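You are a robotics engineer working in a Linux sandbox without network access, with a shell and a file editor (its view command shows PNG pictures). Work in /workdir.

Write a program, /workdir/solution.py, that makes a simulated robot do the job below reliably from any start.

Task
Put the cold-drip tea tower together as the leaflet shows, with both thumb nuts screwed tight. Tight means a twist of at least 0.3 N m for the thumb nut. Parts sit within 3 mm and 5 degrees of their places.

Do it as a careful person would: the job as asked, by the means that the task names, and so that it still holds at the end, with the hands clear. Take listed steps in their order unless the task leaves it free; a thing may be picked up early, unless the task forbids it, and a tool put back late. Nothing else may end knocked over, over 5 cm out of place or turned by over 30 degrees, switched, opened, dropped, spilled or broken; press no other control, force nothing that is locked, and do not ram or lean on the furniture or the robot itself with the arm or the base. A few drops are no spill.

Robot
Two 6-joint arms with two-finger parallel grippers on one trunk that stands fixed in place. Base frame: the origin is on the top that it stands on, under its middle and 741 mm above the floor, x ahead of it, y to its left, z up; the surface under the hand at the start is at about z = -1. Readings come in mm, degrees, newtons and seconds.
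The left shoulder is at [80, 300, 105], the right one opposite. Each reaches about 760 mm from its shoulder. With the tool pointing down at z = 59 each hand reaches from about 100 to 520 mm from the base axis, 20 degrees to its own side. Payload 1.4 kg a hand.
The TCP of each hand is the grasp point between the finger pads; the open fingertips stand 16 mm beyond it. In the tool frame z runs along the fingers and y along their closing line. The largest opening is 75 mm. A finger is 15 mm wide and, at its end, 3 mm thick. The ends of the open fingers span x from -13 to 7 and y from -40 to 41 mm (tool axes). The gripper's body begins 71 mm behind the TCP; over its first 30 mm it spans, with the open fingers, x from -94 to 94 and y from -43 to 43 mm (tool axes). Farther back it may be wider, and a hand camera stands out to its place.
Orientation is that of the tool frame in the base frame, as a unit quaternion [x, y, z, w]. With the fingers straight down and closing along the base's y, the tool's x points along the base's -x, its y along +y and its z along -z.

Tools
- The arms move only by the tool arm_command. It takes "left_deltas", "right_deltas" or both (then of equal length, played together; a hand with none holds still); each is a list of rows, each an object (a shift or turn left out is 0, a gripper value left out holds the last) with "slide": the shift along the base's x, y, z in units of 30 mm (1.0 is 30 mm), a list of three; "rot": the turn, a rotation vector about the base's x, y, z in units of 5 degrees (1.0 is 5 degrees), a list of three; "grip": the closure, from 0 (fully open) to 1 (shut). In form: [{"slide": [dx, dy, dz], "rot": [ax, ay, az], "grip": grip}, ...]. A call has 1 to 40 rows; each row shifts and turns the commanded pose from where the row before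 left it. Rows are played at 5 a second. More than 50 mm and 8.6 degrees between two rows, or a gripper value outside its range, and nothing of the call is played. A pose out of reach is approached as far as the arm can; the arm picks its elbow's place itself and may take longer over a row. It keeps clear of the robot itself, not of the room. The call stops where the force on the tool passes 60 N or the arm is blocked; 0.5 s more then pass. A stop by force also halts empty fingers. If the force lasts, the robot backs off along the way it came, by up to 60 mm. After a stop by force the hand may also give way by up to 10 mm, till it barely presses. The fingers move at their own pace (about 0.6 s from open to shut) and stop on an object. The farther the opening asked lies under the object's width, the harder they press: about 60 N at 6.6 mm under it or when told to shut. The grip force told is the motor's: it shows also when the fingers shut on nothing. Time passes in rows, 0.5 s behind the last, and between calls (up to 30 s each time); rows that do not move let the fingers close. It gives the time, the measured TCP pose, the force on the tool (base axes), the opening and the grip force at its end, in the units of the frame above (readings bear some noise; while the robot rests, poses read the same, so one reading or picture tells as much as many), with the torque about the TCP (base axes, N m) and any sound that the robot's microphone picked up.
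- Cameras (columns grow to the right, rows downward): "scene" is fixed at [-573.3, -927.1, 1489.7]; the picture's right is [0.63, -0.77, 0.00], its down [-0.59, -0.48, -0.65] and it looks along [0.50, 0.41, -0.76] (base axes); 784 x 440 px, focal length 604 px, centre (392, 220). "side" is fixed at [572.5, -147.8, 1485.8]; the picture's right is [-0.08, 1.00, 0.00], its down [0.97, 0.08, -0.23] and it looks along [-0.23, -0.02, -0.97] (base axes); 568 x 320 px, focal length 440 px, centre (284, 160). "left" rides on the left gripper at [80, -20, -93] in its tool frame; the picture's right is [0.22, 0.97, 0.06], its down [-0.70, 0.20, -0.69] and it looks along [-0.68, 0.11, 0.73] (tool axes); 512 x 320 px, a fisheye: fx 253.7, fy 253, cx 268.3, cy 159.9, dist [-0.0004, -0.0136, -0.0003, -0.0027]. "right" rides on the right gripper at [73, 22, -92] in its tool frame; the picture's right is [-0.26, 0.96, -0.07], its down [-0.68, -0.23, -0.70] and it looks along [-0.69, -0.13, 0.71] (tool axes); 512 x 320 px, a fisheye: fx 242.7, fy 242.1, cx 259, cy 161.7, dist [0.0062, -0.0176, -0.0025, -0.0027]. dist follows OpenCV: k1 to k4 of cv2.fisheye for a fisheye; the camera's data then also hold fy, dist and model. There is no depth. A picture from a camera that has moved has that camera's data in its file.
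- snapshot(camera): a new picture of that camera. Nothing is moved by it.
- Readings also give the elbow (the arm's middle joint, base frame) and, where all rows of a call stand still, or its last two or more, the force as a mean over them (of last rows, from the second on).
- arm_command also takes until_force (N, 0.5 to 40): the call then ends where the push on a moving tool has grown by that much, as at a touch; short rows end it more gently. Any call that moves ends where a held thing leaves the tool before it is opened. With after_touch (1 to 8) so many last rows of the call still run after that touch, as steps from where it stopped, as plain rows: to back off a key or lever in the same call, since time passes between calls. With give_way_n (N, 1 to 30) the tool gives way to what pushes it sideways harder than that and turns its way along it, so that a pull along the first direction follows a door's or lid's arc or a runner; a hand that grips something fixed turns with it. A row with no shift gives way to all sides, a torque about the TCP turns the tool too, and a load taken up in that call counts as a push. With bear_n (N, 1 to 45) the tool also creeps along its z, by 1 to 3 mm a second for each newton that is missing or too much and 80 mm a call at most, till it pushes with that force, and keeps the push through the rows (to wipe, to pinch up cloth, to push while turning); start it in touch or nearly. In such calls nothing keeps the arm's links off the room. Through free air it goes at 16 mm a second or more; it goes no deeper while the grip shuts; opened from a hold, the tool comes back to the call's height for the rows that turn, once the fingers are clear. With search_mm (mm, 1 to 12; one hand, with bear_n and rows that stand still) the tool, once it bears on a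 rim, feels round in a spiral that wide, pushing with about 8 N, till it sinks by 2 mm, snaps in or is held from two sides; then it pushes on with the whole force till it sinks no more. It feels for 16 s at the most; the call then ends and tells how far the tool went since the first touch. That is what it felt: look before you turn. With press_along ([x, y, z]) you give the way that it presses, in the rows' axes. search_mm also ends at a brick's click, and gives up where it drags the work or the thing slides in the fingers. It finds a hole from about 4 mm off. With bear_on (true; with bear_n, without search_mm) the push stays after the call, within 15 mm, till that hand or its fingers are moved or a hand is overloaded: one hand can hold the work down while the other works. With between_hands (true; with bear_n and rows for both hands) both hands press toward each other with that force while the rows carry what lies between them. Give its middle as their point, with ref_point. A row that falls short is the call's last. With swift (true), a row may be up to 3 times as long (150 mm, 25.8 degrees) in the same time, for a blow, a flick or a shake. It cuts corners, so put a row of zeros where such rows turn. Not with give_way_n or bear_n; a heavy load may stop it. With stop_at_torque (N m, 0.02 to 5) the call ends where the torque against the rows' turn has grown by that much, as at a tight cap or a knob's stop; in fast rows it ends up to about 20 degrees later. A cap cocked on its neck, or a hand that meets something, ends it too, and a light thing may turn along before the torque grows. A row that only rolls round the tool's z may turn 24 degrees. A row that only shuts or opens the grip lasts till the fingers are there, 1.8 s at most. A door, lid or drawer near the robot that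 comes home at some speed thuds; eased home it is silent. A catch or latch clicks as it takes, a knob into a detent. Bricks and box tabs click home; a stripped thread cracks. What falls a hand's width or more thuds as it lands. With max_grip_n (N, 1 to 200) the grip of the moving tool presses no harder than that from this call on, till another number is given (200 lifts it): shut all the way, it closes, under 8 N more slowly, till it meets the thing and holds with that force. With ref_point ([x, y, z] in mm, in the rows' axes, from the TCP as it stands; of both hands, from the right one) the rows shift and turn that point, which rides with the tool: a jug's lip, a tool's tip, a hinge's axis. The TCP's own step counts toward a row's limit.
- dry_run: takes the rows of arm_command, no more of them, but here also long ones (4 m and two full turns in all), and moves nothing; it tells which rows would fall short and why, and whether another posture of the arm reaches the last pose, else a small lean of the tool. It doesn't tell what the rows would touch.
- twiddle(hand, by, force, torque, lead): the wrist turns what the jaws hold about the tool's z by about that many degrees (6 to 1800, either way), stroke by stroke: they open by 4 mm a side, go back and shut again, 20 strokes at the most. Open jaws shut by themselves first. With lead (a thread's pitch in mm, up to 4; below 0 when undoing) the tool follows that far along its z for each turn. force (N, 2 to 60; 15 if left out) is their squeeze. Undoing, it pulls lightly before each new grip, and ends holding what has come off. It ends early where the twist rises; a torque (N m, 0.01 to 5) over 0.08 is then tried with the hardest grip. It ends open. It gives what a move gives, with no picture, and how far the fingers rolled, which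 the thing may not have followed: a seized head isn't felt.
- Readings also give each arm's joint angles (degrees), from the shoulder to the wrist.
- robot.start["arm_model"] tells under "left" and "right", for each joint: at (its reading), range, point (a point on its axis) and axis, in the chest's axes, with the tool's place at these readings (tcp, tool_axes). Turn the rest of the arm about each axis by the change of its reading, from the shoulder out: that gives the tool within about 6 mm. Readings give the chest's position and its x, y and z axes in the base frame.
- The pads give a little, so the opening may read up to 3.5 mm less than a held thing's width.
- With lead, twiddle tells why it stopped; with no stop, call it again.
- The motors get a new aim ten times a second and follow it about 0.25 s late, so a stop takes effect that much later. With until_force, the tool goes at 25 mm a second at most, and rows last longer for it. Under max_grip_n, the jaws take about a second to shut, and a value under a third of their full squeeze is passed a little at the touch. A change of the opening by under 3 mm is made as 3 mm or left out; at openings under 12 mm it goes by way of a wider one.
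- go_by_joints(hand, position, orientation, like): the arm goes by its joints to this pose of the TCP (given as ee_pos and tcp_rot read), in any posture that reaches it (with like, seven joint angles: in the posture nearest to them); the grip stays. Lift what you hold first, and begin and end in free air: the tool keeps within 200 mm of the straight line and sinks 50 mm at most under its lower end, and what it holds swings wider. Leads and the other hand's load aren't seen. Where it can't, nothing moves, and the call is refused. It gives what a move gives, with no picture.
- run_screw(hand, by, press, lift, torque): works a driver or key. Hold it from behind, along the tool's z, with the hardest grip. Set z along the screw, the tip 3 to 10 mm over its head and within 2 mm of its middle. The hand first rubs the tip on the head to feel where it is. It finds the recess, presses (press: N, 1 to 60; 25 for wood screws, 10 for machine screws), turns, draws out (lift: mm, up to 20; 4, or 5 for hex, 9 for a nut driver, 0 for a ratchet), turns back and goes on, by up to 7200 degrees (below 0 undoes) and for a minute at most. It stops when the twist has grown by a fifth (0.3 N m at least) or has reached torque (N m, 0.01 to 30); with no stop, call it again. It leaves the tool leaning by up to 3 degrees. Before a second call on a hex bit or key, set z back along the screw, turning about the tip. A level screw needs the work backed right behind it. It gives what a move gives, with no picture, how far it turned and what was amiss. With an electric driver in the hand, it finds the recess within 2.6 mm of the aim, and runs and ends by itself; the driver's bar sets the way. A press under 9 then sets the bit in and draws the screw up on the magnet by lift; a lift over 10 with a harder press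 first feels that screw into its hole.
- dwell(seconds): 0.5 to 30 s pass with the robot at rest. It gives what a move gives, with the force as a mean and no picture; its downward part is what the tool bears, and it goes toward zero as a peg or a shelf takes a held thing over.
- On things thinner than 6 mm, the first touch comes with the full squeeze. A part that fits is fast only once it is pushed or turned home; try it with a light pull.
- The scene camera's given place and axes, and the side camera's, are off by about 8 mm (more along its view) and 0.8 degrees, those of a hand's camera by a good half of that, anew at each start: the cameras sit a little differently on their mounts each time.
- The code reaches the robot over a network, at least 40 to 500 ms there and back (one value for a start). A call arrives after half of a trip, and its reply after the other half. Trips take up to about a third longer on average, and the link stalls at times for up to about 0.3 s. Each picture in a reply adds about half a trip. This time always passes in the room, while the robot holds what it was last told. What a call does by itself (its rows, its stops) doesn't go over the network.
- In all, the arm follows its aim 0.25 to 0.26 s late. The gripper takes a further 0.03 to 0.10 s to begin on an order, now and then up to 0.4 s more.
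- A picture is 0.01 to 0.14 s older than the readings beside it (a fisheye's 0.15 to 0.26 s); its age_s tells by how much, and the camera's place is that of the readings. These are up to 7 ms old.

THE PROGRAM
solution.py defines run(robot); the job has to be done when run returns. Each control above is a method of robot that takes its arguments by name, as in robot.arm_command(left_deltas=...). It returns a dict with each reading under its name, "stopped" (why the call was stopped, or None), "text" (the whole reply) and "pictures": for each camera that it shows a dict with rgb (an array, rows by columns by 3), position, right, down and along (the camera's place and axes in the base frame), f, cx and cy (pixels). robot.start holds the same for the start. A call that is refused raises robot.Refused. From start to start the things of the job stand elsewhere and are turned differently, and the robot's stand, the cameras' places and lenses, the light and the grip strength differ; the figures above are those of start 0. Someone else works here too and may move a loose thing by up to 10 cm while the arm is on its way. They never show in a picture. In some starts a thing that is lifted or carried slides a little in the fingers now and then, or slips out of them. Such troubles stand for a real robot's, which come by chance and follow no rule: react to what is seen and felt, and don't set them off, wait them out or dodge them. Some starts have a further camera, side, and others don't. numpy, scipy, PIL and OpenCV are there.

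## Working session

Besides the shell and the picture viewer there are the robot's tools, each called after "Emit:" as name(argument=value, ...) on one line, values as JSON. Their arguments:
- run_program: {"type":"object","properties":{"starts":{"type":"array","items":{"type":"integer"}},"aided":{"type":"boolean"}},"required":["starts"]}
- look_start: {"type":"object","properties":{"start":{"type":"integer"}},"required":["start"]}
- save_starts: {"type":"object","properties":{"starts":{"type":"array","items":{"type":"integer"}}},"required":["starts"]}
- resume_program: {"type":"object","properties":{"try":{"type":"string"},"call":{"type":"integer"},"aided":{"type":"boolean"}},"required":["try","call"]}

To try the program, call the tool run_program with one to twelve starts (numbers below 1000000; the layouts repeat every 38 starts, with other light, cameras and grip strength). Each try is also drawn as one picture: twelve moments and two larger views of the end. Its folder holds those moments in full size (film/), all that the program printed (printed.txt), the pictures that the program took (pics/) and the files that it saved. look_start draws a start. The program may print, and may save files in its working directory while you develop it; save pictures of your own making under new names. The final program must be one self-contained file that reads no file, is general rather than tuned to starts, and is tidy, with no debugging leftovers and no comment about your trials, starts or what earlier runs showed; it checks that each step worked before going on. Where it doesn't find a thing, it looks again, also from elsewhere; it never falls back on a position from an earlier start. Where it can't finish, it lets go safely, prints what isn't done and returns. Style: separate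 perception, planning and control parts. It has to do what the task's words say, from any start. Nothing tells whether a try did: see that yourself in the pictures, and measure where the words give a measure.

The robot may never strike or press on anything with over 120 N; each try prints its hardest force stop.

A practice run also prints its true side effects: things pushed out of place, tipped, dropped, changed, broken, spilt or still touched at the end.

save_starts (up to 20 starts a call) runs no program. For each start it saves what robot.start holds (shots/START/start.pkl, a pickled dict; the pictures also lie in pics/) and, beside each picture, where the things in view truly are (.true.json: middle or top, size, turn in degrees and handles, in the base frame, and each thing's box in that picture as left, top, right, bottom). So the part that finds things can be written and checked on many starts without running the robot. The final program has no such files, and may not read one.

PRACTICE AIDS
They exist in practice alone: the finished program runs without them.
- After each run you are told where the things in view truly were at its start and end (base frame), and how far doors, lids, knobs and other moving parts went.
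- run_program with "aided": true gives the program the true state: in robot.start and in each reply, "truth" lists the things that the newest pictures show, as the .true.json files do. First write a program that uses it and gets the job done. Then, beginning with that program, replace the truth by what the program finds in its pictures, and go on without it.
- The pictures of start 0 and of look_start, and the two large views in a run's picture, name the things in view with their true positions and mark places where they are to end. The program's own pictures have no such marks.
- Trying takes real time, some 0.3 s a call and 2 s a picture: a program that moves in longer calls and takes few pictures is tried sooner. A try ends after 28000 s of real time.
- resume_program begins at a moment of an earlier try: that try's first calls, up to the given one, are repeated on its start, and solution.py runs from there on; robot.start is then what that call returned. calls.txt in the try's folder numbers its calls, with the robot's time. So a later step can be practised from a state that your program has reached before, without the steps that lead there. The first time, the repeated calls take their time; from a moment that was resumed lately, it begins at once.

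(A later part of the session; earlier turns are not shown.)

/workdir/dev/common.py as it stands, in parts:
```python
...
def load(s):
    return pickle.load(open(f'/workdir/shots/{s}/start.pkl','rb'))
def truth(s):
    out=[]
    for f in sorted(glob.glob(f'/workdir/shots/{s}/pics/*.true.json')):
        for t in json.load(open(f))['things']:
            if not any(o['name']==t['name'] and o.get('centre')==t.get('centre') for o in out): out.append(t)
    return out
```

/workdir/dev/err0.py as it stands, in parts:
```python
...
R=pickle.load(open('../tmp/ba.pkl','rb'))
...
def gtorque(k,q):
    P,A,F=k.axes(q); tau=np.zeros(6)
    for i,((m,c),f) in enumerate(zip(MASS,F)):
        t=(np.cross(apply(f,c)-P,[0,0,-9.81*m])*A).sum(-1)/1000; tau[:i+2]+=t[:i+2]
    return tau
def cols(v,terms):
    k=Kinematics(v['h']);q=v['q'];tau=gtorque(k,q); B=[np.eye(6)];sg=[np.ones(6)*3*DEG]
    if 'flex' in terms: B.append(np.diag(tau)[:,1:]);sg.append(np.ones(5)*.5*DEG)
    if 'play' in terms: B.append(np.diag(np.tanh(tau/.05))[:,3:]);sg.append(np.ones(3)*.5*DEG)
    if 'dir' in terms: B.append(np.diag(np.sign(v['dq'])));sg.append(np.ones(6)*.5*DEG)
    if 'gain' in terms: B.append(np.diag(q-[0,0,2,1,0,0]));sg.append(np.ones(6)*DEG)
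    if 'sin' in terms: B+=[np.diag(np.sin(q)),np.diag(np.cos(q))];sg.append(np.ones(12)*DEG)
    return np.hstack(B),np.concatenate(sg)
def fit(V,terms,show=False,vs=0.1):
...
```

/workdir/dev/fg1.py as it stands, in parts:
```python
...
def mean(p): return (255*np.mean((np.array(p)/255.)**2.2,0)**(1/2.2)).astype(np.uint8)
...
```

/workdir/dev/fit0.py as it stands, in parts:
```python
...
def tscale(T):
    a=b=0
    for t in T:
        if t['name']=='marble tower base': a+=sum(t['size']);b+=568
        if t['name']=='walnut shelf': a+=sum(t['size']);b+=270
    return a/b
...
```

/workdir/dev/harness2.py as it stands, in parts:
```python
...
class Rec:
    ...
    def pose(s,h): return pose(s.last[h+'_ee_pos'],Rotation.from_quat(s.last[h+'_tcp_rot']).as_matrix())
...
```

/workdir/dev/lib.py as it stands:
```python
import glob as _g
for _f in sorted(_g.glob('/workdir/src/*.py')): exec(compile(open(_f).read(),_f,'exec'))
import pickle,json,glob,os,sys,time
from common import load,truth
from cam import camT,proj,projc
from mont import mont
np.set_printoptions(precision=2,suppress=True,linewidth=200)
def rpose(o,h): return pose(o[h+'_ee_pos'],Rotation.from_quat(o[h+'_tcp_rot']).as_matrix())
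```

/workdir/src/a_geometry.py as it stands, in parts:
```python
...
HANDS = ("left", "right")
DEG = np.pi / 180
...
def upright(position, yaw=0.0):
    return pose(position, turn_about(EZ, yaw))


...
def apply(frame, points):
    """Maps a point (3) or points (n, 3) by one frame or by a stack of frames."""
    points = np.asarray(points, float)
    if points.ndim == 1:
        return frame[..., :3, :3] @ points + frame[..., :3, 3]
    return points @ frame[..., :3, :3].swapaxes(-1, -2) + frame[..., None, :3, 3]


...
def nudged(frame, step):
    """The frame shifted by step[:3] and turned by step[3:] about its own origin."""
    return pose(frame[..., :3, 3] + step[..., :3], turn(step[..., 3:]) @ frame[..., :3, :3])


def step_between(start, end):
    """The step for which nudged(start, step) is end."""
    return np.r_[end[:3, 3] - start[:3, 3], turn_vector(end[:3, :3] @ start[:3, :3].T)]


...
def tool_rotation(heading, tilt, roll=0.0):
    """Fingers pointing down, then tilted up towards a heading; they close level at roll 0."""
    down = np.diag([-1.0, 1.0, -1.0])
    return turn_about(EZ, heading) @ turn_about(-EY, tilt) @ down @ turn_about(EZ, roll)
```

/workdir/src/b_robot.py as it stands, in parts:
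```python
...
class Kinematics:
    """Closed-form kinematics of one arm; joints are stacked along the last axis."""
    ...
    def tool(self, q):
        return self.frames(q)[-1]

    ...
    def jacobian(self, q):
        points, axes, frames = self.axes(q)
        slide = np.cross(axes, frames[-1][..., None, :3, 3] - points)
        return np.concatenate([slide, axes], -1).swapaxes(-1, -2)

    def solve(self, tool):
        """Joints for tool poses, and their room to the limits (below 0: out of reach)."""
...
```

```bash
cd /workdir/dev && cat > re0.py <<'E'
from fit0 import *
tl=np.arange(-70,91,5); az=np.arange(0,360,5)
Rm=tool_rotation(az[None]*DEG,tl[:,None]*DEG)
for s in range(38):
    T=truth(s); sc=tscale(T); b=[t for t in T if 'marble' in t['name']][0]; z0=b['foot_top_z'][0]; F=upright((*b['centre'][:2],z0),b['yaw']*DEG)
    line='%2d s%.2f (%3d,%4d) %4d '%(s,sc,*b['centre'][:2],b['yaw'])
    for nm,p in(('lid',(0,0,328)),('mid',(0,0,255)),('a',(-75,0,260)),('b',(75,0,260))):
        line+=' | '+nm
        for h in HANDS:
            ok=Kinematics(h).solve(pose(apply(F,np.array(p)*sc),Rm))[1]>2*DEG
            pos=[t for t,o in zip(tl,ok) if o.any() and t>=0]; neg=[t for t,o in zip(tl,ok) if o.any() and t<0]
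            line+=' %s%3s/%3s(%3d)'%(h[0],min(pos) if pos else '-',max(neg) if neg else '-',ok[tl==45].sum()*5)
    print(line)
E
python3 re0.py
```

```text
 0 s1.01 (214,-149) -172  | lid l 50/-65(  0) r 45/-65( 45) | mid l 40/-45( 90) r 25/-45( 95) | a l 45/-50( 70) r 25/-35(105) | b l 40/-40( 95) r 35/  -( 40)
 1 s1.01 (262, -67)  -21  | lid l 45/-55( 60) r 40/-50( 75) | mid l 30/-35(115) r 25/-30(115) | a l 25/-30(115) r 25/-35(110) | b l 40/-45( 85) r 25/-35(120)
 2 s1.02 (250, -68)  -93  | lid l 45/-60( 50) r 40/-50( 70) | mid l 30/-35(110) r 25/-35(115) | a l 25/-35(115) r 25/-35(110) | b l 40/-45( 80) r 25/-40( 95)
 3 s1.04 (248, 181) -177  | lid l 45/-65( 40) r 60/  -(  0) | mid l 25/-50( 90) r 45/-55( 30) | a l 25/-35(110) r 55/  -(  0) | b l 35/  -( 60) r 45/-50( 65)
 4 s1.00 (239,-134)   -2  | lid l 50/-60(  0) r 40/-60( 60) | mid l 35/-45(100) r 25/-35(105) | a l 35/-40(105) r 30/-50( 85) | b l 45/-55( 60) r 25/-30(110)
 5 s0.96 (227,-131) -113  | lid l 45/-55( 30) r 35/-55( 70) | mid l 35/-35(105) r 20/-35(105) | a l 30/-30(120) r 20/-30(120) | b l 45/-50( 60) r 25/  -( 75)
 6 s0.95 (249,-116)   77  | lid l 45/-60( 45) r 35/-50( 80) | mid l 30/-35(110) r 20/-30(115) | a l 45/-50( 65) r 25/-40( 95) | b l 25/-30(120) r 20/-30(120)
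 7 s0.95 (287,-106)   22  | lid l 45/-60( 40) r 35/-45( 85) | mid l 30/-35(110) r 20/-25(125) | a l 35/-35(105) r 20/-35(105) | b l 35/-40(100) r 25/-25(125)
 8 s1.06 (302,-137)  -82  | lid l 60/  -(  0) r 40/-55( 55) | mid l 45/-55( 55) r 25/-35(105) | a l 35/-45(100) r 30/-35(110) | b l 60/  -(  0) r 30/-40(100)
 9 s0.97 (268,  66) -112  | lid l 35/-50( 80) r 40/-50( 65) | mid l 20/-30(120) r 30/-35(115) | a l 25/-35(115) r 40/-45( 80) | b l 25/-30(120) r 25/-30(120)
10 s1.02 (317,-142)   -2  | lid l 55/  -(  0) r 40/-55( 75) | mid l 45/-50( 55) r 25/-30(115) | a l 40/-45( 90) r 25/-40(100) | b l 50/  -(  0) r 25/-35(115)
11 s0.93 (316, 198)  -96  | lid l 35/-45( 85) r 60/  -(  0) | mid l 20/-25(120) r 50/-65(  0) | a l 20/-30(120) r 65/  -(  0) | b l 20/-25(125) r 40/-45( 85)
12 s0.96 (325,  87) -128  | lid l 35/-45( 90) r 45/-60( 25) | mid l 20/-25(125) r 35/-35(105) | a l 25/-25(120) r 45/-60( 15) | b l 25/-30(125) r 25/-30(120)
13 s1.02 (258,  41)  172  | lid l 40/-50( 70) r 45/-55( 55) | mid l 25/-35(110) r 30/-35(115) | a l 30/-35(110) r 35/-40(105) | b l 25/-35(105) r 30/-35(115)
14 s0.99 (357, 173) -157  | lid l 35/-50( 80) r 65/  -(  0) | mid l 20/-30(120) r 50/  -(  0) | a l 25/-35(115) r 65/  -(  0) | b l 25/-30(115) r 40/-45( 70)
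15 s1.00 (268,   3)  147  | lid l 40/-50( 75) r 40/-50( 80) | mid l 25/-30(125) r 25/-30(125) | a l 30/-35(110) r 25/-30(120) | b l 25/-30(115) r 25/-30(120)
16 s0.93 (192, -54) -165  | lid l 35/-50( 95) r 35/-45( 90) | mid l 25/-25(125) r 20/-25(120) | a l 25/-30(125) r 20/-25(125) | b l 25/-30(125) r 20/-30(110)
17 s1.02 (219,-154)  -83  | lid l 55/-65(  0) r 40/-70( 50) | mid l 40/-45( 85) r 25/-45( 90) | a l 30/-35(110) r 25/-35(105) | b l 55/  -(  0) r 30/  -( 70)
18 s0.93 (218, 132)  148  | lid l 35/-55( 75) r 45/-50( 55) | mid l 20/-30(110) r 30/-35(115) | a l 20/-25(120) r 30/-35(115) | b l 25/  -( 70) r 35/-40(100)
19 s1.07 (517,  13) -163  | lid l 65/  -(  0) r 65/  -(  0) | mid l 50/  -(  0) r 55/  -(  0) | a l 60/  -(  0) r 70/  -(  0) | b l 45/-55( 50) r 40/-50( 70)
20 s1.00 (229, 216)  180  | lid l 45/  -( 35) r 60/  -(  0) | mid l 25/  -( 80) r 50/-65(  0) | a l 25/-35(105) r 55/  -(  0) | b l  -/  -(  0) r 45/-55( 30)
21 s1.03 (260,  47) -131  | lid l 40/-50( 70) r 45/-55( 55) | mid l 25/-35(115) r 30/-35(115) | a l 25/-35(110) r 40/-45( 80) | b l 25/-35(115) r 25/-35(110)
22 s1.03 (216, -51)    6  | lid l 40/-55( 65) r 40/-60( 70) | mid l 30/-35(115) r 25/-35(110) | a l 30/-35(110) r 25/-40(100) | b l 30/-35(105) r 25/-35(110)
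23 s0.96 (310, -77)  -90  | lid l 45/-55( 45) r 35/-45( 85) | mid l 30/-35(110) r 20/-30(120) | a l 25/-30(115) r 25/-30(120) | b l 45/-50( 60) r 20/-30(115)
24 s1.05 (217,-136)   -2  | lid l 55/-65(  0) r 45/-70( 35) | mid l 40/-45( 85) r 30/-45( 90) | a l 35/-40( 95) r 35/  -( 65) | b l 45/-50( 45) r 30/-35(105)
25 s1.03 (275, -51)  -85  | lid l 45/-55( 50) r 40/-55( 65) | mid l 30/-35(110) r 25/-30(115) | a l 25/-35(110) r 30/-35(110) | b l 40/-50( 75) r 25/-40(110)
26 s1.01 (258,  19)   13  | lid l 40/-50( 75) r 40/-50( 70) | mid l 25/-30(115) r 25/-30(115) | a l 25/-35(110) r 25/-35(110) | b l 30/-35(115) r 35/-40(105)
27 s0.99 (394,-118)  158  | lid l 60/  -(  0) r 40/-50( 80) | mid l 45/-60( 30) r 25/-30(120) | a l 60/  -(  0) r 30/-35(110) | b l 35/-40( 95) r 25/-30(120)
28 s0.99 (286,-158)  140  | lid l 55/  -(  0) r 40/-55( 70) | mid l 45/-50( 60) r 25/-35(110) | a l 55/  -(  0) r 25/-35(115) | b l 35/-40(100) r 25/-35(105)
29 s0.93 (510, -95)  155  | lid l 65/  -(  0) r 50/-60(  0) | mid l 55/  -(  0) r 35/-45( 95) | a l 70/  -(  0) r 45/-55( 35) | b l 45/-50( 50) r 30/-35(115)
30 s0.98 (471, 141)  175  | lid l 45/-55( 40) r 70/  -(  0) | mid l 30/-35(110) r 60/  -(  0) | a l 45/-50( 55) r 70/  -(  0) | b l 25/-35(115) r 55/  -(  0)
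31 s0.93 (287, -32)  -89  | lid l 35/-50( 85) r 35/-45( 95) | mid l 25/-30(125) r 20/-25(125) | a l 20/-30(125) r 25/-30(120) | b l 30/-35(105) r 20/-25(125)
32 s1.06 (228,  88) -140  | lid l 40/-60( 60) r 45/-60( 25) | mid l 25/-35(105) r 30/-35(110) | a l 25/-35(105) r 45/-50( 60) | b l 25/-40(110) r 30/-35(110)
33 s0.93 (400,  46)  -83  | lid l 40/-45( 85) r 45/-60( 15) | mid l 25/-30(120) r 35/-35(105) | a l 25/-25(125) r 45/-50( 55) | b l 35/-40(110) r 30/-35(115)
34 s0.97 (235,-158)  -18  | lid l 50/-60(  0) r 40/-60( 65) | mid l 40/-40( 90) r 20/-35(105) | a l 30/-35(110) r 25/-45( 90) | b l 45/-60( 20) r 20/-30(115)
35 s1.07 (455, 100) -180  | lid l 50/-60(  0) r 70/  -(  0) | mid l 35/-45(100) r 55/  -(  0) | a l 50/-65(  0) r 65/  -(  0) | b l 30/-40(110) r 45/-55( 20)
36 s1.06 (452,  39)  173  | lid l 55/-65(  0) r 60/  -(  0) | mid l 40/-45( 80) r 50/-55(  0) | a l 55/  -(  0) r 60/  -(  0) | b l 30/-40(105) r 40/-45( 80)
37 s1.03 (532,-186)   -2  | lid l 90/  -(  0) r 55/-70(  0) | mid l 75/  -(  0) r 40/-45( 80) | a l 65/  -(  0) r 30/-35(110) | b l  -/  -(  0) r 55/  -(  0)
```

```bash
cd /workdir/dev && cat > err2.py <<'E'
from err0 import *
sets=[[v for v in R[r] if v['h']==h] for r in list(R) for h in HANDS]
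sets=[V for V in sets if len(V)>12]; terms=['base','flex','play','dir']; E=[]
for V in sets:
    x=fit(V,terms)[4]; k=Kinematics(V[0]['h']); T=pose(k.foot+(338,0,131),tool_rotation(0,0)); q=k.solve(T)[0]
    B=cols(dict(h=V[0]['h'],q=q,dq=0*q),terms)[0]; n=B.shape[1]
    Tt=nudged(pose(k.foot),x[n+6:])@pose(-k.foot)@k.tool(q+B@x[:n]); d=step_between(T,Tt); dc=step_between(T@V[0]['mount'],Tt@nudged(V[0]['mount'],x[n:n+6]))
    E.append(np.r_[x[n+6:n+9]+(k.jacobian(q)@x[:6])[:3]])
    print(d[:3],d[3:]/DEG,'cam',dc[:3],E[-1],gtorque(k,q))
print(np.mean(E,0),np.std(E,0))
p=load(0)['pictures']['left']; print({k:v for k,v in p.items() if k!='rgb'}); print(load(0)['arm_model']['left'])
for s in (2,3,8,9,11,33,35): o=load(s); print(s,o['left_ee_pos'],o['right_ee_pos'],o['left_tcp_rot'],o['right_tcp_rot'])
E
python3 err2.py
```

```text
[-0.19  1.25 -0.16] [ 0.66 -2.89 -0.17] cam [-9.11  1.84 -1.78] [ 2.7   1.13 -2.24] [0.   8.68 5.16 0.19 0.   0.  ]
[-0.11  0.52  0.05] [ 2.32 -1.95  1.36] cam [-4.54 -8.6  -0.43] [1.49 0.57 1.64] [0.   8.68 5.16 0.19 0.   0.  ]
[-0.15  0.14  0.41] [-0.5   2.78 -0.71] cam [10.34  3.49 -2.38] [ 2.98 -0.15 -4.24] [0.   8.68 5.16 0.19 0.   0.  ]
[-0.57  0.34  0.14] [ 1.11  2.27 -2.03] cam [3.6  1.35 3.46] [ 3.79 -0.06 -1.76] [0.   8.68 5.16 0.19 0.   0.  ]
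[-0.54  0.63  0.63] [ 0.7   0.52 -3.54] cam [ 3.5   5.48 -3.25] [ 3.18  0.76 -3.66] [0.   8.68 5.16 0.19 0.   0.  ]
[-0.05  0.32  0.26] [ 1.63 -1.64  0.83] cam [-8.97 -6.05 -4.47] [3.57 0.66 0.29] [0.   8.68 5.16 0.19 0.   0.  ]
[-1.57  0.27  0.92] [-2.18 -3.36 -1.38] cam [-12.68   3.39   5.29] [ 4.04 -0.48  1.16] [0.   8.68 5.16 0.19 0.   0.  ]
[0.02 0.65 0.06] [ 0.16 -0.64 -0.66] cam [-8.54  2.33  2.69] [ 4.    0.78 -4.18] [0.   8.68 5.16 0.19 0.   0.  ]
[-0.77  0.13  0.69] [ 0.46 -0.07 -0.3 ] cam [-7.73  4.26  8.68] [ 3.5   0.13 -2.84] [0.   8.68 5.16 0.19 0.   0.  ]
[-0.34  0.41 -0.4 ] [-0.21 -1.48  0.8 ] cam [ 2.32 -0.25 -3.27] [ 4.75  0.64 -6.3 ] [0.   8.68 5.16 0.19 0.   0.  ]
[ 3.4   0.4  -2.21] [0.85 0.48 2.45]
{'position': array([318.4, 278.2, 225.3]), 'right': array([-0.22,  0.97, -0.07]), 'down': array([0.7 , 0.21, 0.68]), 'along': array([ 0.67,  0.11, -0.73]), 'f': 253.7, 'cx': 268.3, 'cy': 159.9, 'fy': 253.0, 'dist': array([-0.  , -0.01, -0.  , -0.  ]), 'model': 'fisheye', 'age_s': 0.211}
{'at': [0.29, 24.86, 0.0, 72.7, 82.75, 89.7, 0.57], 'range': [[-148.0, 173.0], [-88.0, 118.0], [0.0, 0.0], [2.0, 175.0], [-88.0, 88.0], [2.0, 178.0], [-118.0, 118.0]], 'point': [[60.0, 300.0, -40.9], [80.0, 299.9, 0.0], [80.0, 299.9, 0.0], [191.0, 299.3, 239.6], [441.8, 298.1, 266.8], [480.9, 297.9, 192.6], [441.2, 297.9, 157.5]], 'axis': [[0.0, 0.0, -1.0], [0.005, 1.0, 0.0], [0.0, 0.0, 0.0], [0.005, 1.0, 0.0], [0.005, 1.0, 0.0], [1.0, -0.005, -0.0055], [0.0055, 0.0052, 1.0]], 'slides': [False, False, False, False, False, False, False], 'tcp': [396.4, 297.0, 26.7], 'tool_axes': [[-1.0, -0.0049, 0.0055], [-0.005, 1.0, -0.0052], [-0.0055, -0.0052, -1.0]]}
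2 [397.2, 297.2, 133.0] [232.0, -501.0, 130.8] [-0.003, 1.0, -0.002, -0.001] [0.004, 1.0, -0.004, -0.002]
3 [158.5, 539.6, 132.4] [398.9, -297.6, 131.2] [-0.003, 1.0, 0.004, -0.003] [0.002, 1.0, 0.003, 0.003]
8 [397.8, 297.1, 131.4] [306.9, -297.9, 130.5] [-0.001, 1.0, -0.002, 0.0] [-0.003, 1.0, 0.003, 0.0]
9 [399.6, 297.0, 119.1] [398.9, -297.8, 130.9] [-0.002, 1.0, -0.003, 0.004] [0.003, 1.0, 0.002, 0.003]
11 [398.9, 297.0, 123.9] [399.5, -297.4, 130.9] [-0.003, 1.0, -0.003, 0.003] [0.002, 1.0, 0.003, 0.004]
33 [398.7, 297.3, 124.2] [399.6, -297.2, 124.8] [-0.003, 1.0, -0.003, 0.002] [0.003, 1.0, 0.003, 0.003]
35 [399.1, 297.4, 113.4] [398.6, -297.1, 130.9] [-0.003, 1.0, -0.003, 0.003] [0.001, 1.0, 0.003, 0.003]
```

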